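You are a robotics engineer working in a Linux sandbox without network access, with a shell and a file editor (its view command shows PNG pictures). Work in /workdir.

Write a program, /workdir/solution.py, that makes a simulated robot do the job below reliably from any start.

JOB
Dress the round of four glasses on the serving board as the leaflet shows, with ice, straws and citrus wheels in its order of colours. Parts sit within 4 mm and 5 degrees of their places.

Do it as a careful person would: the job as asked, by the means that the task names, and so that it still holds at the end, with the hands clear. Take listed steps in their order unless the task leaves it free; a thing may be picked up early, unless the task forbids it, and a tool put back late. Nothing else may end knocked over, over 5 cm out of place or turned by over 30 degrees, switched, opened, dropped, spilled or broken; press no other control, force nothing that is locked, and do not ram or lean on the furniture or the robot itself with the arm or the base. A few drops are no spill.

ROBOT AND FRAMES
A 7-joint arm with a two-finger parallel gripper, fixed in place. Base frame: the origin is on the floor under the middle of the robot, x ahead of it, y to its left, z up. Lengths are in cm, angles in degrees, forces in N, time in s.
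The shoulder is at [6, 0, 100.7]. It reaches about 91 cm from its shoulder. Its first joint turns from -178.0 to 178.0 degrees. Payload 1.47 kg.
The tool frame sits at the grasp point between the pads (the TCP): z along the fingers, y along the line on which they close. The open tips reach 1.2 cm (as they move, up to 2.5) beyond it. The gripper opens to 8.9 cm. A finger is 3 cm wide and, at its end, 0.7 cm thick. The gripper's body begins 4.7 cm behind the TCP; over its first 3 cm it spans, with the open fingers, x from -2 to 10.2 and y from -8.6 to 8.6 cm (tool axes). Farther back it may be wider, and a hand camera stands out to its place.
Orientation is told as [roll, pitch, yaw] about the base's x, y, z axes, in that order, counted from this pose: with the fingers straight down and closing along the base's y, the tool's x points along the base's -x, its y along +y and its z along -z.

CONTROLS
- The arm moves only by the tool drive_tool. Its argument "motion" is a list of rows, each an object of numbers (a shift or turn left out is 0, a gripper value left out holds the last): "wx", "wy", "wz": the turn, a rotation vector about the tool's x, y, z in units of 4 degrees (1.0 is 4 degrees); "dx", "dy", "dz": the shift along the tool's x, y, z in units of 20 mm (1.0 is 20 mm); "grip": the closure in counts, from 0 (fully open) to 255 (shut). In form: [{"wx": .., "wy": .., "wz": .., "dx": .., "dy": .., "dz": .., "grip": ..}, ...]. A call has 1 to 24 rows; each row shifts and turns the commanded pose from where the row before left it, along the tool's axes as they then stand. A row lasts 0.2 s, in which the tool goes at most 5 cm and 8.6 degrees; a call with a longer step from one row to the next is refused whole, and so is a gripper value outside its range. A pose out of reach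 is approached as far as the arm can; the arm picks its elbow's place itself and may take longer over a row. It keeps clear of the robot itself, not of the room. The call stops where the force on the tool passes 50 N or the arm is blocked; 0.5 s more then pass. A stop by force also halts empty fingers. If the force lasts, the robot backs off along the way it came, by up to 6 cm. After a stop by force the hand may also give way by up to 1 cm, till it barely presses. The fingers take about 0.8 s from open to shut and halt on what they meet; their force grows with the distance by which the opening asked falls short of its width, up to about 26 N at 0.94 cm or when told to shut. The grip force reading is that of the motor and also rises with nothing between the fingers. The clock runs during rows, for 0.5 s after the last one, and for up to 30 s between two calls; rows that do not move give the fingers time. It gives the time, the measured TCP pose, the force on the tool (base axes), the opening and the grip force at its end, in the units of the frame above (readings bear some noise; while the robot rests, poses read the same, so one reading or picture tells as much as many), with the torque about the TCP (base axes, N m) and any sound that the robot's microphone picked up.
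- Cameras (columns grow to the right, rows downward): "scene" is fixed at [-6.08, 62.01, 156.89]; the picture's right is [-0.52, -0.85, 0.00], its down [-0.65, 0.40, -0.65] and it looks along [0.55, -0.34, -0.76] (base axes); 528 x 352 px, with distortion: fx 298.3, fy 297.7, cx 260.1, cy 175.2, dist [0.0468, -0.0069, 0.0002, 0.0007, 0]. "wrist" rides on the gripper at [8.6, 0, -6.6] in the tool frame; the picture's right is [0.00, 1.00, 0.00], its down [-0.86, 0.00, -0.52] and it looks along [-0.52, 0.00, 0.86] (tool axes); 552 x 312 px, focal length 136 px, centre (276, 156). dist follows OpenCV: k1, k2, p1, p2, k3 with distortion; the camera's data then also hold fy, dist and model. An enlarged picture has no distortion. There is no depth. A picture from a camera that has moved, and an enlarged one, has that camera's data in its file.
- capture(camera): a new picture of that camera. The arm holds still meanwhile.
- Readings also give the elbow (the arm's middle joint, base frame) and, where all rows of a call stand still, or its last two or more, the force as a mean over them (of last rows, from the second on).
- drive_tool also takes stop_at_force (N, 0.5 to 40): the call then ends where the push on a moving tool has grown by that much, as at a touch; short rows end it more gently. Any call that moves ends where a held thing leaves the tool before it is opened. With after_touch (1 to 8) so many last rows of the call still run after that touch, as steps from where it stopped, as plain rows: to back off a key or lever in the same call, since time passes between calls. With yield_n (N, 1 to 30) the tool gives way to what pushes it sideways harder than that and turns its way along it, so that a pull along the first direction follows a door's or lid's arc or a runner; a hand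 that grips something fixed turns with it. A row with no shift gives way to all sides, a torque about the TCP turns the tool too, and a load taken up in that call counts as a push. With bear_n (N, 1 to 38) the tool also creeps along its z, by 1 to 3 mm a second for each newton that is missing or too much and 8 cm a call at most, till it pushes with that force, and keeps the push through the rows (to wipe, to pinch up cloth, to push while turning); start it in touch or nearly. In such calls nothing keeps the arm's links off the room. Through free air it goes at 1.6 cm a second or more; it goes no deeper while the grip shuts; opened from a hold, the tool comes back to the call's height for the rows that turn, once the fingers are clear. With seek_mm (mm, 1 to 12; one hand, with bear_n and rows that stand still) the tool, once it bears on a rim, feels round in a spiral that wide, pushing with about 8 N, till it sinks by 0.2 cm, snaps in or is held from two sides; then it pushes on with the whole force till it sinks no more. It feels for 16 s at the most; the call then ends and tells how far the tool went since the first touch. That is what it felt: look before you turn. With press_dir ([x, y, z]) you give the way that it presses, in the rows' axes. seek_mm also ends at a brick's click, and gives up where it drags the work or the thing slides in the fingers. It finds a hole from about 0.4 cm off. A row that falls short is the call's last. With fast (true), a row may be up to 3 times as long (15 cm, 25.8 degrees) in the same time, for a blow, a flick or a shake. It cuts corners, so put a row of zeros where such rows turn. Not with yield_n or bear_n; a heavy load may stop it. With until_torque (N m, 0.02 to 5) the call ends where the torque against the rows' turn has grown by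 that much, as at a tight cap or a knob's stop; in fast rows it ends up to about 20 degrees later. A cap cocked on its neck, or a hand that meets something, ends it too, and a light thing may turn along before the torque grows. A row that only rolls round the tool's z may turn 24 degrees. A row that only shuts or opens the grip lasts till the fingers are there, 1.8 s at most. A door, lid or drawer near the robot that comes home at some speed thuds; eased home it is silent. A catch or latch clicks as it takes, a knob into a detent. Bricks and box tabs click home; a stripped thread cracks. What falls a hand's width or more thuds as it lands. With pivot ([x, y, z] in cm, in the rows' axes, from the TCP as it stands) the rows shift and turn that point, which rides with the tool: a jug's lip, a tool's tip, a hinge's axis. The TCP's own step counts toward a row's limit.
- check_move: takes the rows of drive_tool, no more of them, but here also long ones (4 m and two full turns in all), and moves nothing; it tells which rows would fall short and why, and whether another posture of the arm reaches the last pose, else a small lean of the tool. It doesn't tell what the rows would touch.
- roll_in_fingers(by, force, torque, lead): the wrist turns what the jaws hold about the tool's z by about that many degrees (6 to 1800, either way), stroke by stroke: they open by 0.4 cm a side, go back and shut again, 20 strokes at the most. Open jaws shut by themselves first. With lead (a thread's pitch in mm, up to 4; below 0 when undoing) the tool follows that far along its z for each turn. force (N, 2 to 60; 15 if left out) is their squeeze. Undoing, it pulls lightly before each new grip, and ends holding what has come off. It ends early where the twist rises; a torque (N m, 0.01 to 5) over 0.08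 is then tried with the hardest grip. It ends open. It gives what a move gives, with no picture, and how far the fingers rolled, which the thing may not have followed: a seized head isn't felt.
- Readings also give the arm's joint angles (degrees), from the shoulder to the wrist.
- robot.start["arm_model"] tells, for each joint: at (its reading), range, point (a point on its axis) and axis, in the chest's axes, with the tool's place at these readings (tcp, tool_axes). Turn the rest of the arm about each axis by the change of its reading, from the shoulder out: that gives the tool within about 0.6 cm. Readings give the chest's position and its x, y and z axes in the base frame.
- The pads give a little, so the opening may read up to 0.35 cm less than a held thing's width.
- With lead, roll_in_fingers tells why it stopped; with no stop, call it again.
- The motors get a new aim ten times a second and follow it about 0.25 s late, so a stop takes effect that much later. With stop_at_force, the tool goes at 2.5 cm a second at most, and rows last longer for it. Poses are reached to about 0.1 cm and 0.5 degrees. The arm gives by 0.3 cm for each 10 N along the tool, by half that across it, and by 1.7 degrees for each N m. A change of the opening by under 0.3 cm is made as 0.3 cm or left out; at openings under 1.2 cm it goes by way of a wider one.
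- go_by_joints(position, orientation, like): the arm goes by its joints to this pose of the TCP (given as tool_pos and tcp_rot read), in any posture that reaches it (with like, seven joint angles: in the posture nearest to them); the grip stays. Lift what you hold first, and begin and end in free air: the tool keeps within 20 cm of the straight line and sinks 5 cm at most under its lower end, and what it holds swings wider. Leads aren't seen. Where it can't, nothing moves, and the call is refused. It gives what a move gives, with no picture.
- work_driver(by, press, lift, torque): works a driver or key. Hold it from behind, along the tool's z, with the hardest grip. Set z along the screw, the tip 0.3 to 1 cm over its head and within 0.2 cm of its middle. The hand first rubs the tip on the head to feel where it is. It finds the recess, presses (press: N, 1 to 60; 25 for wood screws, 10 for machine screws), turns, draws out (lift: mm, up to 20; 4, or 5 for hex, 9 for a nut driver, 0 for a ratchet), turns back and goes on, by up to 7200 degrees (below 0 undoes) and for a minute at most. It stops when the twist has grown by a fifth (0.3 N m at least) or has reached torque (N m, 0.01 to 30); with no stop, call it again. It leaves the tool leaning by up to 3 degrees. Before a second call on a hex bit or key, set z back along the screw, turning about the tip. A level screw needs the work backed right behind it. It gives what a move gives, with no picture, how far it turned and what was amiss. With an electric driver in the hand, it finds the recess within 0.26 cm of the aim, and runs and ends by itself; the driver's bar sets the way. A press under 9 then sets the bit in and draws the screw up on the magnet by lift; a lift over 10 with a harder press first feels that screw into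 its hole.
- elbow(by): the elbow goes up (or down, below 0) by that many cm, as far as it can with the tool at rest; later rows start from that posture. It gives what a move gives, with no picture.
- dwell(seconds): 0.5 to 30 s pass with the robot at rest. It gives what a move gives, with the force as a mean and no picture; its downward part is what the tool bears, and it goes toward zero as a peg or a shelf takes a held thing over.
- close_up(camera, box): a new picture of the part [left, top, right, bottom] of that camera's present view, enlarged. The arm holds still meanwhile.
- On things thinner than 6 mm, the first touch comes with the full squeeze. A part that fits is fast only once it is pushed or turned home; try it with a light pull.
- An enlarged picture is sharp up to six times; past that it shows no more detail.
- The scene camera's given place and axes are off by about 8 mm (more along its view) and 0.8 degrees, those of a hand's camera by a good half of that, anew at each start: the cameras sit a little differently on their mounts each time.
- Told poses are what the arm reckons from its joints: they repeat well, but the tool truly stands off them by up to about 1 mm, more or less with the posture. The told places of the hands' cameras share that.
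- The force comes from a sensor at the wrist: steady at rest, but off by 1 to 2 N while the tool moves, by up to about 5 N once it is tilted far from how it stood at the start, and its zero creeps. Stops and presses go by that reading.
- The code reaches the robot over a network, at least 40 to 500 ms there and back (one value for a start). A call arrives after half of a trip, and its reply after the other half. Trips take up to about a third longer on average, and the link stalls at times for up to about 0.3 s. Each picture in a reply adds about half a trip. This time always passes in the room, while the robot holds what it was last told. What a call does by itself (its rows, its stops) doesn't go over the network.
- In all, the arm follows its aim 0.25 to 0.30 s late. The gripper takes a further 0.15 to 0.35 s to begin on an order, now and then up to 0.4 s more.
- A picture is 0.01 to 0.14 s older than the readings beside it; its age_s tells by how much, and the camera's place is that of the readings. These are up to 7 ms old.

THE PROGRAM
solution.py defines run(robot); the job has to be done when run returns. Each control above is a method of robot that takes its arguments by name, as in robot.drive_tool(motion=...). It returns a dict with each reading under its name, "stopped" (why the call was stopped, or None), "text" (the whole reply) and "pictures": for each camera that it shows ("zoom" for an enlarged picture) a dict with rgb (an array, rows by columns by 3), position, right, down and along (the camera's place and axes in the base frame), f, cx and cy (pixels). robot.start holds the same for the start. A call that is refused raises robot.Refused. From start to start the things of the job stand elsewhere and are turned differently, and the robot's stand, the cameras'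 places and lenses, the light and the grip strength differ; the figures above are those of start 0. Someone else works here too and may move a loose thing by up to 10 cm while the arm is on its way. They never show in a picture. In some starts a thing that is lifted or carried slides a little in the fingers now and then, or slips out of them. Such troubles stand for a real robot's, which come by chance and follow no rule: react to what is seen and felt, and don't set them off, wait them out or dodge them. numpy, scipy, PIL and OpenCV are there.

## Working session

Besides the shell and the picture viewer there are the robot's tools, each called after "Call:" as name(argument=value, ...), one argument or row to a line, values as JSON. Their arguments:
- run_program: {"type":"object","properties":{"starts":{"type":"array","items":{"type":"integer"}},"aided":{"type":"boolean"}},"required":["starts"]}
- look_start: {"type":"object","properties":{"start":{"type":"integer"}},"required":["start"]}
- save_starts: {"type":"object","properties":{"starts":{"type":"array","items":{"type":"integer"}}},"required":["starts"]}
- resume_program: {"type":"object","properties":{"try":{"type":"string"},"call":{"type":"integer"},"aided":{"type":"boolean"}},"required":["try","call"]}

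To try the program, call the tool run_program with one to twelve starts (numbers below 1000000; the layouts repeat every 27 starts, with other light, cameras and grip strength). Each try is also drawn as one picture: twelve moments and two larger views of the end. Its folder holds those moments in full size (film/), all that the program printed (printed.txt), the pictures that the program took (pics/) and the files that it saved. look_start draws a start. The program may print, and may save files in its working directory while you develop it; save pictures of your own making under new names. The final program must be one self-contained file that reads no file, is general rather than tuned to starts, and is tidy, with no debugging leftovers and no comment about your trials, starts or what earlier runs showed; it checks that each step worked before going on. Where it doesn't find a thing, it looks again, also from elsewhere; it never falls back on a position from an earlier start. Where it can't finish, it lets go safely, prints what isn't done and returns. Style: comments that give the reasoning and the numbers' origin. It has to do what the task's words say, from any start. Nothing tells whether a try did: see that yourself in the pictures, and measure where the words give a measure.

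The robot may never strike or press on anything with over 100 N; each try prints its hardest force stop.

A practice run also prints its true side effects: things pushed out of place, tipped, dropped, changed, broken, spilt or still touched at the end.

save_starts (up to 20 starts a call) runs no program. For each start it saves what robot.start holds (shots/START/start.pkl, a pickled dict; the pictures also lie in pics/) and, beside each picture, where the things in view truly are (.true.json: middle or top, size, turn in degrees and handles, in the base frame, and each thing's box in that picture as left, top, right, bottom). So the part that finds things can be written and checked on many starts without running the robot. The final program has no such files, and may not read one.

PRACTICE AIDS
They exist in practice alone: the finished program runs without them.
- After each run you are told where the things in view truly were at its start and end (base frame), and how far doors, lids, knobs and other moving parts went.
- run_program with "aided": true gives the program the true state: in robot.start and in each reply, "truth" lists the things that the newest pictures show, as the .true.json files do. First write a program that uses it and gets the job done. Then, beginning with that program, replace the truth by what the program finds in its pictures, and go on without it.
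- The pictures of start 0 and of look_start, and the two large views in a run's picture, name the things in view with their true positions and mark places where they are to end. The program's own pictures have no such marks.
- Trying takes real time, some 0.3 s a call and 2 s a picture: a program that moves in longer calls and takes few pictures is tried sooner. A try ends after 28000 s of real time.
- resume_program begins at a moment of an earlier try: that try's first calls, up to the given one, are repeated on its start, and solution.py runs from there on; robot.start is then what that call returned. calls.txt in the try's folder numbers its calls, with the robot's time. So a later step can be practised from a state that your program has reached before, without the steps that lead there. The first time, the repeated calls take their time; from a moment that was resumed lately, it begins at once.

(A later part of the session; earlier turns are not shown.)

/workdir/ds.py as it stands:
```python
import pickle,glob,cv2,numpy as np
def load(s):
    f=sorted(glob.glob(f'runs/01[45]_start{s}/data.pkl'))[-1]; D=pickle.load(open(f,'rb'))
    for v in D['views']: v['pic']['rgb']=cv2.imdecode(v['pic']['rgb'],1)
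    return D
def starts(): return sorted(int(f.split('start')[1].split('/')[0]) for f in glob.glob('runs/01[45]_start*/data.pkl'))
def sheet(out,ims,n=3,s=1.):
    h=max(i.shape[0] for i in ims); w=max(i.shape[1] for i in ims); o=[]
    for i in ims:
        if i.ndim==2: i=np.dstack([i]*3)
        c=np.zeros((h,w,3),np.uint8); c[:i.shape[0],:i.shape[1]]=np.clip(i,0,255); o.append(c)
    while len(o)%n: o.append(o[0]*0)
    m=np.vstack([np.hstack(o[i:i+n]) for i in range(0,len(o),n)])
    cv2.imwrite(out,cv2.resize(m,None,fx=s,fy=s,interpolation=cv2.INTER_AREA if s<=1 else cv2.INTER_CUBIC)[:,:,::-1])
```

```bash
cd /workdir
mkdir -p src; cat > src/a_head.py <<'EOF'
"""Dress a round of four highball glasses on the serving board, as the leaflet shows.

The steps follow the leaflet: glasses into the recesses, an ice block into each glass, a straw
behind each block, the citrus wheels onto the rims.  Everything is measured with the wrist camera,
whose mounting error is first calibrated on the board.  Each part is measured where it stands, again
in the fingers, and again where it was put; what is off is put right before the next step.

Lengths are in cm and angles in degrees.  The board's frame has x along the row of recesses, to the
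right for someone who faces the brass plate, and y away from the plate.
"""
import itertools

import cv2
import numpy as np
from scipy.optimize import least_squares
from scipy.spatial.transform import Rotation

# ---------------------------------------------------------------------------------------------
# The things of the job (sizes measured on the parts)
# ---------------------------------------------------------------------------------------------
TABLE_GUESS = 74.0          # usual table height; only the first guess for the calibration
MAT = 0.6                   # thickness of the bar mat, on which glasses and ice may stand
BOARD = np.array([35.0, 9.0, 2.2])
RECESS_R, RECESS_DEPTH, PITCH = 3.0, 1.0, 8.5
GLASS_R, GLASS_H, GLASS_FLOOR = 2.75, 13.5, 1.2
RIM_R = 2.65                # middle line of the 2 mm wall
ICE_W, ICE_H = 2.8, 8.8
STRAW_R, STRAW_H = 0.35, 19.0
WHEEL_R, WHEEL_T = 2.4, 0.7
WHEEL_HANG = 0.6            # a wheel's middle hangs this far under the edge that carries it

# Places, from the leaflet's view from above, scaled by the board's length; (x, y) from the middle
# of each recess.
ICE_AT = np.array([0.0, -0.1])
STRAW_AT = np.array([0.0, 1.95])
WHEEL_AT = np.array([2.62, 0.0])

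UP = np.array([0.0, 0.0, 1.0])


class Trouble(Exception):
    """A step did not work out; the text says what was seen or felt."""


# ---------------------------------------------------------------------------------------------
# Geometry
# ---------------------------------------------------------------------------------------------
def unit(v):
    return v / np.maximum(np.linalg.norm(v, axis=-1, keepdims=True), 1e-9)


def heading(angle):
    """The level unit vector at this angle from the base's x."""
    a = np.radians(angle)
    return np.stack([np.cos(a), np.sin(a), np.zeros_like(a)], -1)


def bearing(v):
    return np.degrees(np.arctan2(v[..., 1], v[..., 0]))


def wrap(angle, period=360.0):
    return (angle + period / 2) % period - period / 2


def at_height(point, z):
    return np.array([point[0], point[1], z], float)


def apart(a, b):
    """Distance seen from above."""
    return float(np.hypot(a[0] - b[0], a[1] - b[1]))


def turn(rotvec):
    """Rotation matrix for a rotation vector in degrees."""
    return cv2.Rodrigues(np.radians(np.asarray(rotvec, float)))[0]


def turn_of(matrix):
    return Rotation.from_matrix(matrix).as_rotvec(degrees=True)


def angle_between(a, b):
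    return float(np.degrees(np.arccos(np.clip(unit(a) @ unit(b), -1, 1))))


def swing(a, b):
    """The shortest rotation that takes direction a to direction b."""
    return turn(unit(np.cross(a, b)) * angle_between(a, b))


class Pose:
    """A place p and axes R (columns); a @ b chains poses, a(points) maps points outwards."""

    def __init__(self, p, R=None):
        self.p = np.array(p, float)
        self.R = np.eye(3) if R is None else R

    def __matmul__(self, other):
        return Pose(self(other.p), self.R @ other.R)

    def __call__(self, points):
        return np.asarray(points, float) @ self.R.T + self.p

    def inverse(self):
        return Pose(-self.R.T @ self.p, self.R.T)

    def shifted(self, by):
        return Pose(self.p + by, self.R)

    def lifted_to(self, z):
        return Pose(at_height(self.p, z), self.R)

    def nudged(self, x):
        """Moved by x[:3] and turned by x[3:6] (degrees), both along its own axes."""
        return self @ Pose(x[:3], turn(x[3:6]))

    @property
    def axis(self):
        return self.R[:, 2]

    @property
    def yaw(self):
        return float(bearing(self.R[:, 0]))

    @property
    def tilt(self):
        return angle_between(self.axis, UP)


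def upright(point, yaw=0.0):
    return Pose(point, turn(UP * yaw))
EOF
cat > src/b_see.py <<'EOF'


# ---------------------------------------------------------------------------------------------
# Pictures and the fitting of outlines to them
# ---------------------------------------------------------------------------------------------
class View:
    """A picture with its camera; `told` is the camera pose that the robot reported."""

    def __init__(self, picture, mount=np.zeros(6)):
        self.rgb = np.asarray(picture["rgb"], np.float32)
        axes = np.stack([picture[k] for k in ("right", "down", "along")], 1)
        self.told = Pose(picture["position"], Rotation.from_matrix(axes).as_matrix())
        self.camera = self.told.nudged(mount)
        self.f = float(picture["f"])
        # The told centre counts from the picture's edge, array indices from a pixel's middle.
        self.centre = np.array([picture["cx"], picture["cy"]], float) - 0.5
        self.k1 = float(picture["dist"][0]) if "dist" in picture else 0.0
        self.maps = {}

    def project(self, points, camera=None):
        camera = camera or self.camera
        local = (points - camera.p) @ camera.R
        flat = local[..., :2] / np.maximum(local[..., 2:], 1e-3)
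        if self.k1:
            flat = flat * (1 + self.k1 * np.minimum((flat ** 2).sum(-1, keepdims=True), 2))
        return flat * self.f + self.centre

    def inside(self, uv, margin=2):
        h, w = self.rgb.shape[:2]
        return ((uv[..., 0] > margin) & (uv[..., 0] < w - 1 - margin)
                & (uv[..., 1] > margin) & (uv[..., 1] < h - 1 - margin))

    def ray(self, uv):
        flat = (np.asarray(uv, float) - self.centre) / self.f
        return unit(np.concatenate([flat, np.ones_like(flat[..., :1])], -1) @ self.camera.R.T)

    def pixels_per_cm(self, point):
        return self.f / max((point - self.camera.p) @ self.camera.axis, 1.0)

    def map(self, name):
        """A channel of the picture; logarithms make contrasts independent of the exposure."""
        if name not in self.maps:
            r, g, b = cv2.split(np.log(cv2.GaussianBlur(self.rgb, (0, 0), 0.6) + 20))
            self.maps[name] = {"light": (r + g + b) / 3, "red": r - g, "blue": b,
                               "pale": b - r}[name]
        return self.maps[name]


def sample(image, uv):
    """Bilinear samples at pixel positions of any array shape."""
    flat = np.clip(uv, -1e4, 1e4).astype(np.float32)
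    flat = flat if uv.ndim == 3 else flat.reshape(-1, 1, 2)
    values = cv2.remap(image, flat, None, cv2.INTER_LINEAR, borderMode=cv2.BORDER_REPLICATE)
    return values.reshape(uv.shape[:-1] + image.shape[2:])


def plan_grid(frame, xs, ys, z):
    """Points of a level grid in a frame, at height z; rows run along y."""
    x, y = np.meshgrid(xs, ys)
    points = frame(np.stack([x, y, np.zeros_like(x)], -1))
    points[..., 2] = z
    return points


def peaks(score, count, spacing):
    """Row, column and value of the highest peaks that lie at least `spacing` cells apart."""
    score = score.astype(np.float32)
    found = []
    for _ in range(count):
        row, col = np.unravel_index(np.argmax(score), score.shape)
        found.append((row, col, float(score[row, col])))
        cv2.circle(score, (int(col), int(row)), int(spacing), -1e9, -1)
    return found


def circle(radius, count=48):
    """Points of a circle in the xy plane, and their outward directions."""
    out = heading(np.arange(count) * 360.0 / count)
    return out * radius, out


def rectangle(length, width, step, inset):
    """Points on the sides of a rectangle in the xy plane, and their outward directions."""
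    points, outs = [], []
    for k in range(4):
        out, along = heading(90.0 * k), heading(90.0 * k + 90)
        depth, span = (length, width) if k % 2 == 0 else (width, length)
        offsets = np.linspace(-1, 1, int(span / step) + 1) * (span / 2 - inset)
        points.append(out * depth / 2 + offsets[:, None] * along)
        outs.append(np.tile(out, (len(offsets), 1)))
    return np.vstack(points), np.vstack(outs)


def across(view, points, tangents, outs, camera=None):
    """Pixels of outline points and the picture's unit normals there, pointing outwards."""
    uv = view.project(points, camera)
    along = unit(view.project(points + 0.01 * tangents, camera) - uv)
    normal = np.stack([along[:, 1], -along[:, 0]], 1)
    outward = view.project(points + 0.01 * outs, camera) - uv
    return uv, normal * np.where((normal * outward).sum(1, keepdims=True) < 0, -1, 1)


PROFILE_STEP = 0.5  # pixels between the samples of a profile across an outline


def blur_along(profiles, sigma):
    sigma /= PROFILE_STEP
    return cv2.GaussianBlur(profiles, (2 * int(3 * sigma) + 1, 1), sigma)


def slope(profiles, sigma=0.7):
    """Change of a profile from 1 pixel inside to 1 pixel outside."""
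    smooth = blur_along(profiles, sigma)
    return np.roll(smooth, -2, 1) - np.roll(smooth, 2, 1)


def ridge(profiles, width):
    """How much a line of this width (pixels) outshines both of its sides."""
    smooth = blur_along(profiles, max(0.5, width / 4))
    k = int(round((0.6 * width + 1.0) / PROFILE_STEP))
    over_left, over_right = smooth - np.roll(smooth, k, 1), smooth - np.roll(smooth, -k, 1)
    return 0.75 * np.minimum(over_left, over_right) + 0.25 * np.maximum(over_left, over_right)


def strongest(view, uv, normal, reach, respond, floor):
    """Where, within `reach` pixels along each normal, the response peaks; and a weight for it."""
    pad = 14
    offsets = np.arange(-np.ceil(reach) - pad, np.ceil(reach) + pad + 0.1, PROFILE_STEP)
    response = respond(view, uv[:, None] + offsets[None, :, None] * normal[:, None])
    # Saturating the response keeps one glaring edge from beating the nearer, right one.
    liked = np.tanh(response / (4 * floor)) * (1 - 0.4 * (offsets / reach) ** 2)
    is_peak = (response >= np.roll(response, 1, 1)) & (response >= np.roll(response, -1, 1))
    liked[~is_peak | (np.abs(offsets) > reach)] = -1
    best = np.clip(liked.argmax(1), 1, len(offsets) - 2)
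    rows = np.arange(len(uv))
    left, mid, right = (response[rows, best + k] for k in (-1, 0, 1))
    bend = np.minimum(left - 2 * mid + right, -1e-9)
    shift = offsets[best] + PROFILE_STEP * np.clip(0.5 * (left - right) / bend, -1, 1)
    weight = np.clip(mid / floor - 0.5, 0, 1) * (liked[rows, best] > 0)
    return uv + shift[:, None] * normal, weight


def fit_outline(views, outline, x, spread, reaches, respond, floor):
    """Fit the parameters x of a model to its edges in several pictures.

    outline(x, view) gives pixels and normals of the model's edge points, and a mask of those to be
    used.  `spread` is how far each parameter may plausibly lie from its first value, `reaches` the
    search range in pixels for each round.  Returns x and, for each view, the share of the points in
    the picture that lie on an edge (nan where hardly any are in it).
    """
    first, x = np.array(x, float), np.array(x, float)
    for reach in reaches:
        marks = []
        for view in views:
            uv, normal, use = outline(x, view)
            use = use & view.inside(uv)
            target, weight = strongest(view, uv, normal, reach, respond, floor)
            marks.append((target, normal, weight * use, use))

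        def misses(x):
            return [((outline(x, view)[0] - target) * normal).sum(1)
                    for view, (target, normal, _, _) in zip(views, marks)]

        weights = np.concatenate([mark[2] for mark in marks])
        solved = least_squares(
            lambda x: np.concatenate([np.concatenate(misses(x)) * weights, (x - first) / spread]),
            x, loss="cauchy", f_scale=max(0.5, reach / 5), x_scale=np.minimum(spread, 1.0),
            max_nfev=12)
        x = solved.x
    support = [np.sum((np.abs(miss) < 1.2) * weight) / use.sum() if use.sum() >= 8 else np.nan
               for miss, (_, _, weight, use) in zip(misses(x), marks)]
    return x, np.array(support)


def mean_support(support):
    return 0.0 if np.isnan(support).all() else float(np.nanmean(support))


# ---------------------------------------------------------------------------------------------
# The board, and the camera's calibration on it
# ---------------------------------------------------------------------------------------------
def spot_board(view, z):
    """Rough pose of the board's top: a 35 x 9 cm patch, redder and darker than all four sides."""
    cell = 0.5
    xs, ys = np.arange(-70, 100, cell), np.arange(-100, 100, cell)
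    grid = plan_grid(Pose(np.zeros(3)), xs, ys, z)
    uv = view.project(grid)
    red, light = sample(view.map("red"), uv), sample(view.map("light"), uv)
    x, y = np.meshgrid(*[np.arange(-22, 22.1, cell)] * 2)
    best = (-np.inf, None)
    for yaw in np.arange(0, 180, 4.0):
        u = x * heading(yaw)[0] + y * heading(yaw)[1]
        v = y * heading(yaw)[0] - x * heading(yaw)[1]

        def mean(image, u0, u1, v0, v1):
            kernel = ((u >= u0) & (u <= u1) & (v >= v0) & (v <= v1)).astype(np.float32)
            return cv2.filter2D(image, -1, kernel / kernel.sum())

        sides = [(-17, 17, 5, 7.5), (-17, 17, -7.5, -5), (18, 21, -4, 4), (-21, -18, -4, 4)]
        parts = [mean(red, a, a + 11.3, -4, 4) for a in (-17, -5.65, 5.7)]
        around = [mean(red, *side) for side in sides]
        darker = mean(light, -17, 17, -7.5, 7.5) - mean(light, -17, 17, -4, 4)
        score = (np.min(parts, 0) - 0.5 * np.max(around, 0) - 0.5 * np.mean(around, 0)
                 + np.minimum(darker - 0.08, 0))
        score[~view.inside(uv, 8)] = -np.inf
        row, col, value = peaks(score, 1, 1)[0]
        if value > best[0]:
            best = (value, upright(grid[row, col], yaw))
    return best


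def recess_x(index):
    return PITCH * (index - 1.5)


def board_edges():
    ring, ring_out = circle(RECESS_R, 32)
    sides, sides_out = rectangle(BOARD[0], BOARD[1], 0.6, 0.6)
    # The brass plate, 6 cm long, spoils the middle of a long side.
    clear = (np.abs(sides[:, 0]) > 3.5)
    points = np.vstack([ring + [recess_x(i), 0, 0] for i in range(4)] + [sides[clear]])
    outs = np.vstack([ring_out] * 4 + [sides_out[clear]])
    return points, outs, np.arange(len(points)) >= 4 * len(ring)


def fit_board(views, board, mount=None, reaches=(12, 7, 4, 2, 2)):
    """Pose of the board's top; with `mount` given, also the camera's mounting error.

    The recesses are darker than the top, and the top is darker than the table.  Of the outer edges
    only those count that hide their side face, as the side's lower edge would mislead.
    """
    points, outs, is_side = board_edges()

    def pose_of(x):
        return upright(board.p + x[:3], board.yaw + x[3])

    def outline(x, view):
        pose = pose_of(x)
        camera = view.camera if mount is None else view.told.nudged(x[4:])
        world, out = pose(points), outs @ pose.R.T
        facing = ((camera.p - world) * out).sum(1)
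        uv, normal = across(view, world, np.cross(UP, out), out, camera)
        return uv, normal, ~is_side | (facing < 1.0)

    def respond(view, uv):
        return slope(sample(view.map("light"), uv))

    # The mounting is told to be off by about 5 mm and half a degree.
    if mount is None:
        x, spread = np.zeros(4), np.array([9, 9, 0.002, 30])
    else:
        x, spread = np.r_[np.zeros(4), mount], np.array([9, 9, 3, 30] + [1.0] * 6)
    x, support = fit_outline(views, outline, x, spread, reaches, respond, 0.04)
    return pose_of(x), x[4:], support
EOF
cat > build.py <<'EOF'
import glob
src=''.join(open(f).read() for f in sorted(glob.glob('src/*.py')))
open('sol.py','w').write(src)
EOF
python3 build.py; cat > t1.py <<'EOF'
from sol import *
import pickle,json,time
for s in range(20):
    d=pickle.load(open(f'shots/{s}/start.pkl','rb')); T=json.load(open(f'shots/{s}/pics/000_scene.true.json'))['things']
    b=[t for t in T if 'board' in t['name']][0]; t=time.time()
    sc,B=spot_board(View(d['pictures']['scene']),76.2)
    print(s,'%.2f'%sc,np.round(B.p-b['centre'],1)[:2],round(wrap(B.yaw-b['yaw'],180)),'%.1fs'%(time.time()-t),end=' | ')
EOF
python3 t1.py
cat > t2.py <<'EOF'
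from sol import *
from ds import *
import time
for s in starts():
    D=load(s); b=[t for t in D['T'] if 'board' in t['name']][0]
    V=[View(v['pic']) for v in D['views'] if v['tag']=='cal']
    t=time.time(); B=upright(np.array(b['centre'])+[.3,.3,1.1],b['yaw']+1)
    B,m,sup=fit_board(V,B,np.zeros(6),(14,10,7,4,2,2))
    print(s,np.round(B.p-b['centre']-[0,0,1.1],2),'%.1f'%wrap(B.yaw-b['yaw'],180),np.round(m,2),np.round(sup,2),'%.1fs'%(time.time()-t))
EOF
python3 t2.py
```

```text
0 0.09 [  16.3 -129. ] 86 1.5s | 1 0.06 [5.5 3.1] -7 1.5s | 2 0.11 [-29.   0.] 6 1.4s | 3 0.11 [-33.   35.8] 27 1.4s | 4 0.09 [ 2.3 -7.3] 18 1.4s | 5 0.17 [ 8.  50.5] -26 1.4s | 6 0.12 [42.6 46.3] 2 1.4s | 7 0.12 [ -3.4 -35.9] -9 1.4s | 8 0.10 [ 1.8 53.8] -68 1.4s | 9 0.12 [-57.2  52.2] -20 1.4s | 10 0.13 [-89.8  57.5] 37 1.4s | 11 0.11 [-42.5  34.3] -4 1.4s | 12 0.17 [-5.2 98.2] 8 1.4s | 13 0.11 [ 37.1 -82.6] 9 1.4s | 14 0.12 [35.5 42.5] 26 1.4s | 15 0.12 [-64.6  25.9] -18 1.4s | 16 0.09 [-36.5  25.8] -37 1.4s | 17 0.10 [-32.1  29.1] -35 1.4s | 18 0.15 [-25.  47.] -22 1.4s | 19 0.11 [ -7.1 -27.1] 11 1.4s | 0 [ 0.18 -0.02 -0.09] 0.1 [ 0.72  0.28 -0.07  0.19 -0.15  0.27] [0.6  0.52 0.51 0.68 0.74 0.6  0.74] 0.5s
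1 [ 0.05 -0.06  0.05] -0.3 [ 0.66  0.04 -0.29  0.43 -0.08  0.36] [0.61 0.58 0.74 0.72 0.92 0.76 0.88] 0.5s
1 [ 0.05 -0.06  0.05] -0.3 [ 0.66  0.04 -0.29  0.43 -0.08  0.36] [0.61 0.58 0.74 0.72 0.92 0.76 0.88] 0.4s
2 [0.05 0.06 0.23] -0.4 [ 0.31 -0.44 -0.83 -0.63  0.5   0.22] [0.37 0.48 0.68 0.64 0.83 0.62 0.64] 0.4s
3 [ 0.03  0.06 -0.16] 0.3 [ 0.    0.18 -0.4  -0.38  0.17 -0.25] [0.55 0.61 0.51 0.64 0.68] 0.3s
6 [ 0.11 -0.03  0.25] 0.0 [ 0.41  0.29 -0.74  0.06 -0.03  0.1 ] [0.55 0.5  0.7  0.68 0.75 0.61 0.71] 0.5s
8 [0.12 0.01 0.16] -0.1 [ 0.21 -0.25 -0.66 -0.7  -0.29 -0.11] [0.53 0.63 0.78 0.77 0.84 0.71 0.84] 0.4s
9 [-0.19  0.11  0.04] -0.2 [-0.14 -0.39  0.1   0.23  0.25  0.37] [0.71 0.64 0.69 0.72 0.86 0.62 0.71] 0.4s
11 [-0.05  0.03 -0.03] 0.4 [ 0.16  0.12 -0.02  0.4  -0.02  0.12] [0.44 0.67 0.72 0.8  0.98 0.62 0.68] 0.4s
12 [ 0.04 -0.08  0.03] 0.0 [-0.27  0.01 -0.13 -0.1  -0.89  0.48] [0.56 0.55 0.76 0.69 0.93 0.62 0.82] 0.4s
13 [0.01 0.08 0.07] -0.4 [ 0.22  0.44 -0.22  0.2  -0.04  0.03] [0.64 0.61 0.72 0.79 0.86 0.75 0.82] 0.3s
16 [0.06 0.01 0.27] 0.1 [-0.09  0.44 -1.05 -0.1   0.05 -0.23] [0.4  0.45 0.6  0.54 0.7  0.6  0.61] 0.4s
17 [ 0.17  0.02 -0.06] 0.6 [ 0.52  0.31  0.09 -0.71 -0.56 -0.09] [0.49 0.59 0.51 0.69 0.8  0.66 0.8 ] 0.4s
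19 [ 0.2  -0.03 -0.08] -0.3 [ 0.2   0.22  0.19  0.45 -0.56 -0.29] [0.54 0.49 0.48 0.66 0.83 0.56 0.66] 0.4s
```

```bash
cd /workdir && ls
```

```text
build.py
collect.py
ds.py
lib0.py
mont.py
pics
rect.py
runs
shots
sol.py
solution.py
src
start0
t1.py
t2.py
tile.py
tr.py
v
```

```bash
cd /workdir && cat src/a_head.py src/b_see.py && cat ds.py build.py t1.py t2.py
```

```text
"""Dress a round of four highball glasses on the serving board, as the leaflet shows.

The steps follow the leaflet: glasses into the recesses, an ice block into each glass, a straw
behind each block, the citrus wheels onto the rims.  Everything is measured with the wrist camera,
whose mounting error is first calibrated on the board.  Each part is measured where it stands, again
in the fingers, and again where it was put; what is off is put right before the next step.

Lengths are in cm and angles in degrees.  The board's frame has x along the row of recesses, to the
right for someone who faces the brass plate, and y away from the plate.
"""
import itertools

import cv2
import numpy as np
from scipy.optimize import least_squares
from scipy.spatial.transform import Rotation

# ---------------------------------------------------------------------------------------------
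# The things of the job (sizes measured on the parts)
# ---------------------------------------------------------------------------------------------
TABLE_GUESS = 74.0          # usual table height; only the first guess for the calibration
MAT = 0.6                   # thickness of the bar mat, on which glasses and ice may stand
BOARD = np.array([35.0, 9.0, 2.2])
RECESS_R, RECESS_DEPTH, PITCH = 3.0, 1.0, 8.5
GLASS_R, GLASS_H, GLASS_FLOOR = 2.75, 13.5, 1.2
RIM_R = 2.65                # middle line of the 2 mm wall
ICE_W, ICE_H = 2.8, 8.8
STRAW_R, STRAW_H = 0.35, 19.0
WHEEL_R, WHEEL_T = 2.4, 0.7
WHEEL_HANG = 0.6            # a wheel's middle hangs this far under the edge that carries it

# Places, from the leaflet's view from above, scaled by the board's length; (x, y) from the middle
# of each recess.
ICE_AT = np.array([0.0, -0.1])
STRAW_AT = np.array([0.0, 1.95])
WHEEL_AT = np.array([2.62, 0.0])

UP = np.array([0.0, 0.0, 1.0])


class Trouble(Exception):
    """A step did not work out; the text says what was seen or felt."""


# ---------------------------------------------------------------------------------------------
# Geometry
# ---------------------------------------------------------------------------------------------
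def unit(v):
    return v / np.maximum(np.linalg.norm(v, axis=-1, keepdims=True), 1e-9)


def heading(angle):
    """The level unit vector at this angle from the base's x."""
    a = np.radians(angle)
    return np.stack([np.cos(a), np.sin(a), np.zeros_like(a)], -1)


def bearing(v):
    return np.degrees(np.arctan2(v[..., 1], v[..., 0]))


def wrap(angle, period=360.0):
    return (angle + period / 2) % period - period / 2


def at_height(point, z):
    return np.array([point[0], point[1], z], float)


def apart(a, b):
    """Distance seen from above."""
    return float(np.hypot(a[0] - b[0], a[1] - b[1]))


def turn(rotvec):
    """Rotation matrix for a rotation vector in degrees."""
    return cv2.Rodrigues(np.radians(np.asarray(rotvec, float)))[0]


def turn_of(matrix):
    return Rotation.from_matrix(matrix).as_rotvec(degrees=True)


def angle_between(a, b):
    return float(np.degrees(np.arccos(np.clip(unit(a) @ unit(b), -1, 1))))


def swing(a, b):
    """The shortest rotation that takes direction a to direction b."""
    return turn(unit(np.cross(a, b)) * angle_between(a, b))


class Pose:
    """A place p and axes R (columns); a @ b chains poses, a(points) maps points outwards."""

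    def __init__(self, p, R=None):
        self.p = np.array(p, float)
        self.R = np.eye(3) if R is None else R

    def __matmul__(self, other):
        return Pose(self(other.p), self.R @ other.R)

    def __call__(self, points):
        return np.asarray(points, float) @ self.R.T + self.p

    def inverse(self):
        return Pose(-self.R.T @ self.p, self.R.T)

    def shifted(self, by):
        return Pose(self.p + by, self.R)

    def lifted_to(self, z):
        return Pose(at_height(self.p, z), self.R)

    def nudged(self, x):
        """Moved by x[:3] and turned by x[3:6] (degrees), both along its own axes."""
        return self @ Pose(x[:3], turn(x[3:6]))

    @property
    def axis(self):
        return self.R[:, 2]

    @property
    def yaw(self):
        return float(bearing(self.R[:, 0]))

    @property
    def tilt(self):
        return angle_between(self.axis, UP)


def upright(point, yaw=0.0):
    return Pose(point, turn(UP * yaw))


# ---------------------------------------------------------------------------------------------
# Pictures and the fitting of outlines to them
# ---------------------------------------------------------------------------------------------
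class View:
    """A picture with its camera; `told` is the camera pose that the robot reported."""

    def __init__(self, picture, mount=np.zeros(6)):
        self.rgb = np.asarray(picture["rgb"], np.float32)
        axes = np.stack([picture[k] for k in ("right", "down", "along")], 1)
        self.told = Pose(picture["position"], Rotation.from_matrix(axes).as_matrix())
        self.camera = self.told.nudged(mount)
        self.f = float(picture["f"])
        # The told centre counts from the picture's edge, array indices from a pixel's middle.
        self.centre = np.array([picture["cx"], picture["cy"]], float) - 0.5
        self.k1 = float(picture["dist"][0]) if "dist" in picture else 0.0
        self.maps = {}

    def project(self, points, camera=None):
        camera = camera or self.camera
        local = (points - camera.p) @ camera.R
        flat = local[..., :2] / np.maximum(local[..., 2:], 1e-3)
        if self.k1:
            flat = flat * (1 + self.k1 * np.minimum((flat ** 2).sum(-1, keepdims=True), 2))
        return flat * self.f + self.centre

    def inside(self, uv, margin=2):
        h, w = self.rgb.shape[:2]
        return ((uv[..., 0] > margin) & (uv[..., 0] < w - 1 - margin)
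                & (uv[..., 1] > margin) & (uv[..., 1] < h - 1 - margin))

    def ray(self, uv):
        flat = (np.asarray(uv, float) - self.centre) / self.f
        return unit(np.concatenate([flat, np.ones_like(flat[..., :1])], -1) @ self.camera.R.T)

    def pixels_per_cm(self, point):
        return self.f / max((point - self.camera.p) @ self.camera.axis, 1.0)

    def map(self, name):
        """A channel of the picture; logarithms make contrasts independent of the exposure."""
        if name not in self.maps:
            r, g, b = cv2.split(np.log(cv2.GaussianBlur(self.rgb, (0, 0), 0.6) + 20))
            self.maps[name] = {"light": (r + g + b) / 3, "red": r - g, "blue": b,
                               "pale": b - r}[name]
        return self.maps[name]


def sample(image, uv):
    """Bilinear samples at pixel positions of any array shape."""
    flat = np.clip(uv, -1e4, 1e4).astype(np.float32)
    flat = flat if uv.ndim == 3 else flat.reshape(-1, 1, 2)
    values = cv2.remap(image, flat, None, cv2.INTER_LINEAR, borderMode=cv2.BORDER_REPLICATE)
    return values.reshape(uv.shape[:-1] + image.shape[2:])


def plan_grid(frame, xs, ys, z):
    """Points of a level grid in a frame, at height z; rows run along y."""
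    x, y = np.meshgrid(xs, ys)
    points = frame(np.stack([x, y, np.zeros_like(x)], -1))
    points[..., 2] = z
    return points


def peaks(score, count, spacing):
    """Row, column and value of the highest peaks that lie at least `spacing` cells apart."""
    score = score.astype(np.float32)
    found = []
    for _ in range(count):
        row, col = np.unravel_index(np.argmax(score), score.shape)
        found.append((row, col, float(score[row, col])))
        cv2.circle(score, (int(col), int(row)), int(spacing), -1e9, -1)
    return found


def circle(radius, count=48):
    """Points of a circle in the xy plane, and their outward directions."""
    out = heading(np.arange(count) * 360.0 / count)
    return out * radius, out


def rectangle(length, width, step, inset):
    """Points on the sides of a rectangle in the xy plane, and their outward directions."""
    points, outs = [], []
    for k in range(4):
        out, along = heading(90.0 * k), heading(90.0 * k + 90)
        depth, span = (length, width) if k % 2 == 0 else (width, length)
        offsets = np.linspace(-1, 1, int(span / step) + 1) * (span / 2 - inset)
        points.append(out * depth / 2 + offsets[:, None] * along)
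        outs.append(np.tile(out, (len(offsets), 1)))
    return np.vstack(points), np.vstack(outs)


def across(view, points, tangents, outs, camera=None):
    """Pixels of outline points and the picture's unit normals there, pointing outwards."""
    uv = view.project(points, camera)
    along = unit(view.project(points + 0.01 * tangents, camera) - uv)
    normal = np.stack([along[:, 1], -along[:, 0]], 1)
    outward = view.project(points + 0.01 * outs, camera) - uv
    return uv, normal * np.where((normal * outward).sum(1, keepdims=True) < 0, -1, 1)


PROFILE_STEP = 0.5  # pixels between the samples of a profile across an outline


def blur_along(profiles, sigma):
    sigma /= PROFILE_STEP
    return cv2.GaussianBlur(profiles, (2 * int(3 * sigma) + 1, 1), sigma)


def slope(profiles, sigma=0.7):
    """Change of a profile from 1 pixel inside to 1 pixel outside."""
    smooth = blur_along(profiles, sigma)
    return np.roll(smooth, -2, 1) - np.roll(smooth, 2, 1)


def ridge(profiles, width):
    """How much a line of this width (pixels) outshines both of its sides."""
    smooth = blur_along(profiles, max(0.5, width / 4))
    k = int(round((0.6 * width + 1.0) / PROFILE_STEP))
    over_left, over_right = smooth - np.roll(smooth, k, 1), smooth - np.roll(smooth, -k, 1)
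    return 0.75 * np.minimum(over_left, over_right) + 0.25 * np.maximum(over_left, over_right)


def strongest(view, uv, normal, reach, respond, floor):
    """Where, within `reach` pixels along each normal, the response peaks; and a weight for it."""
    pad = 14
    offsets = np.arange(-np.ceil(reach) - pad, np.ceil(reach) + pad + 0.1, PROFILE_STEP)
    response = respond(view, uv[:, None] + offsets[None, :, None] * normal[:, None])
    # Saturating the response keeps one glaring edge from beating the nearer, right one.
    liked = np.tanh(response / (4 * floor)) * (1 - 0.4 * (offsets / reach) ** 2)
    is_peak = (response >= np.roll(response, 1, 1)) & (response >= np.roll(response, -1, 1))
    liked[~is_peak | (np.abs(offsets) > reach)] = -1
    best = np.clip(liked.argmax(1), 1, len(offsets) - 2)
    rows = np.arange(len(uv))
    left, mid, right = (response[rows, best + k] for k in (-1, 0, 1))
    bend = np.minimum(left - 2 * mid + right, -1e-9)
    shift = offsets[best] + PROFILE_STEP * np.clip(0.5 * (left - right) / bend, -1, 1)
    weight = np.clip(mid / floor - 0.5, 0, 1) * (liked[rows, best] > 0)
    return uv + shift[:, None] * normal, weight


def fit_outline(views, outline, x, spread, reaches, respond, floor):
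    """Fit the parameters x of a model to its edges in several pictures.

    outline(x, view) gives pixels and normals of the model's edge points, and a mask of those to be
    used.  `spread` is how far each parameter may plausibly lie from its first value, `reaches` the
    search range in pixels for each round.  Returns x and, for each view, the share of the points in
    the picture that lie on an edge (nan where hardly any are in it).
    """
    first, x = np.array(x, float), np.array(x, float)
    for reach in reaches:
        marks = []
        for view in views:
            uv, normal, use = outline(x, view)
            use = use & view.inside(uv)
            target, weight = strongest(view, uv, normal, reach, respond, floor)
            marks.append((target, normal, weight * use, use))

        def misses(x):
            return [((outline(x, view)[0] - target) * normal).sum(1)
                    for view, (target, normal, _, _) in zip(views, marks)]

        weights = np.concatenate([mark[2] for mark in marks])
        solved = least_squares(
            lambda x: np.concatenate([np.concatenate(misses(x)) * weights, (x - first) / spread]),
            x, loss="cauchy", f_scale=max(0.5, reach / 5), x_scale=np.minimum(spread, 1.0),
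            max_nfev=12)
        x = solved.x
    support = [np.sum((np.abs(miss) < 1.2) * weight) / use.sum() if use.sum() >= 8 else np.nan
               for miss, (_, _, weight, use) in zip(misses(x), marks)]
    return x, np.array(support)


def mean_support(support):
    return 0.0 if np.isnan(support).all() else float(np.nanmean(support))


# ---------------------------------------------------------------------------------------------
# The board, and the camera's calibration on it
# ---------------------------------------------------------------------------------------------
def spot_board(view, z):
    """Rough pose of the board's top: a 35 x 9 cm patch, redder and darker than all four sides."""
    cell = 0.5
    xs, ys = np.arange(-70, 100, cell), np.arange(-100, 100, cell)
    grid = plan_grid(Pose(np.zeros(3)), xs, ys, z)
    uv = view.project(grid)
    red, light = sample(view.map("red"), uv), sample(view.map("light"), uv)
    x, y = np.meshgrid(*[np.arange(-22, 22.1, cell)] * 2)
    best = (-np.inf, None)
    for yaw in np.arange(0, 180, 4.0):
        u = x * heading(yaw)[0] + y * heading(yaw)[1]
        v = y * heading(yaw)[0] - x * heading(yaw)[1]

        def mean(image, u0, u1, v0, v1):
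            kernel = ((u >= u0) & (u <= u1) & (v >= v0) & (v <= v1)).astype(np.float32)
            return cv2.filter2D(image, -1, kernel / kernel.sum())

        sides = [(-17, 17, 5, 7.5), (-17, 17, -7.5, -5), (18, 21, -4, 4), (-21, -18, -4, 4)]
        parts = [mean(red, a, a + 11.3, -4, 4) for a in (-17, -5.65, 5.7)]
        around = [mean(red, *side) for side in sides]
        darker = mean(light, -17, 17, -7.5, 7.5) - mean(light, -17, 17, -4, 4)
        score = (np.min(parts, 0) - 0.5 * np.max(around, 0) - 0.5 * np.mean(around, 0)
                 + np.minimum(darker - 0.08, 0))
        score[~view.inside(uv, 8)] = -np.inf
        row, col, value = peaks(score, 1, 1)[0]
        if value > best[0]:
            best = (value, upright(grid[row, col], yaw))
    return best


def recess_x(index):
    return PITCH * (index - 1.5)


def board_edges():
    ring, ring_out = circle(RECESS_R, 32)
    sides, sides_out = rectangle(BOARD[0], BOARD[1], 0.6, 0.6)
    # The brass plate, 6 cm long, spoils the middle of a long side.
    clear = (np.abs(sides[:, 0]) > 3.5)
    points = np.vstack([ring + [recess_x(i), 0, 0] for i in range(4)] + [sides[clear]])
    outs = np.vstack([ring_out] * 4 + [sides_out[clear]])
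    return points, outs, np.arange(len(points)) >= 4 * len(ring)


def fit_board(views, board, mount=None, reaches=(12, 7, 4, 2, 2)):
    """Pose of the board's top; with `mount` given, also the camera's mounting error.

    The recesses are darker than the top, and the top is darker than the table.  Of the outer edges
    only those count that hide their side face, as the side's lower edge would mislead.
    """
    points, outs, is_side = board_edges()

    def pose_of(x):
        return upright(board.p + x[:3], board.yaw + x[3])

    def outline(x, view):
        pose = pose_of(x)
        camera = view.camera if mount is None else view.told.nudged(x[4:])
        world, out = pose(points), outs @ pose.R.T
        facing = ((camera.p - world) * out).sum(1)
        uv, normal = across(view, world, np.cross(UP, out), out, camera)
        return uv, normal, ~is_side | (facing < 1.0)

    def respond(view, uv):
        return slope(sample(view.map("light"), uv))

    # The mounting is told to be off by about 5 mm and half a degree.
    if mount is None:
        x, spread = np.zeros(4), np.array([9, 9, 0.002, 30])
    else:
        x, spread = np.r_[np.zeros(4), mount], np.array([9, 9, 3, 30] + [1.0] * 6)
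    x, support = fit_outline(views, outline, x, spread, reaches, respond, 0.04)
    return pose_of(x), x[4:], support
import pickle,glob,cv2,numpy as np
def load(s):
    f=sorted(glob.glob(f'runs/01[45]_start{s}/data.pkl'))[-1]; D=pickle.load(open(f,'rb'))
    for v in D['views']: v['pic']['rgb']=cv2.imdecode(v['pic']['rgb'],1)
    return D
def starts(): return sorted(int(f.split('start')[1].split('/')[0]) for f in glob.glob('runs/01[45]_start*/data.pkl'))
def sheet(out,ims,n=3,s=1.):
    h=max(i.shape[0] for i in ims); w=max(i.shape[1] for i in ims); o=[]
    for i in ims:
        if i.ndim==2: i=np.dstack([i]*3)
        c=np.zeros((h,w,3),np.uint8); c[:i.shape[0],:i.shape[1]]=np.clip(i,0,255); o.append(c)
    while len(o)%n: o.append(o[0]*0)
    m=np.vstack([np.hstack(o[i:i+n]) for i in range(0,len(o),n)])
    cv2.imwrite(out,cv2.resize(m,None,fx=s,fy=s,interpolation=cv2.INTER_AREA if s<=1 else cv2.INTER_CUBIC)[:,:,::-1])
import glob
src=''.join(open(f).read() for f in sorted(glob.glob('src/*.py')))
open('sol.py','w').write(src)
from sol import *
import pickle,json,time
for s in range(20):
    d=pickle.load(open(f'shots/{s}/start.pkl','rb')); T=json.load(open(f'shots/{s}/pics/000_scene.true.json'))['things']
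    b=[t for t in T if 'board' in t['name']][0]; t=time.time()
    sc,B=spot_board(View(d['pictures']['scene']),76.2)
    print(s,'%.2f'%sc,np.round(B.p-b['centre'],1)[:2],round(wrap(B.yaw-b['yaw'],180)),'%.1fs'%(time.time()-t),end=' | ')
from sol import *
from ds import *
import time
for s in starts():
    D=load(s); b=[t for t in D['T'] if 'board' in t['name']][0]
    V=[View(v['pic']) for v in D['views'] if v['tag']=='cal']
    t=time.time(); B=upright(np.array(b['centre'])+[.3,.3,1.1],b['yaw']+1)
    B,m,sup=fit_board(V,B,np.zeros(6),(14,10,7,4,2,2))
    print(s,np.round(B.p-b['centre']-[0,0,1.1],2),'%.1f'%wrap(B.yaw-b['yaw'],180),np.round(m,2),np.round(sup,2),'%.1fs'%(time.time()-t))
```

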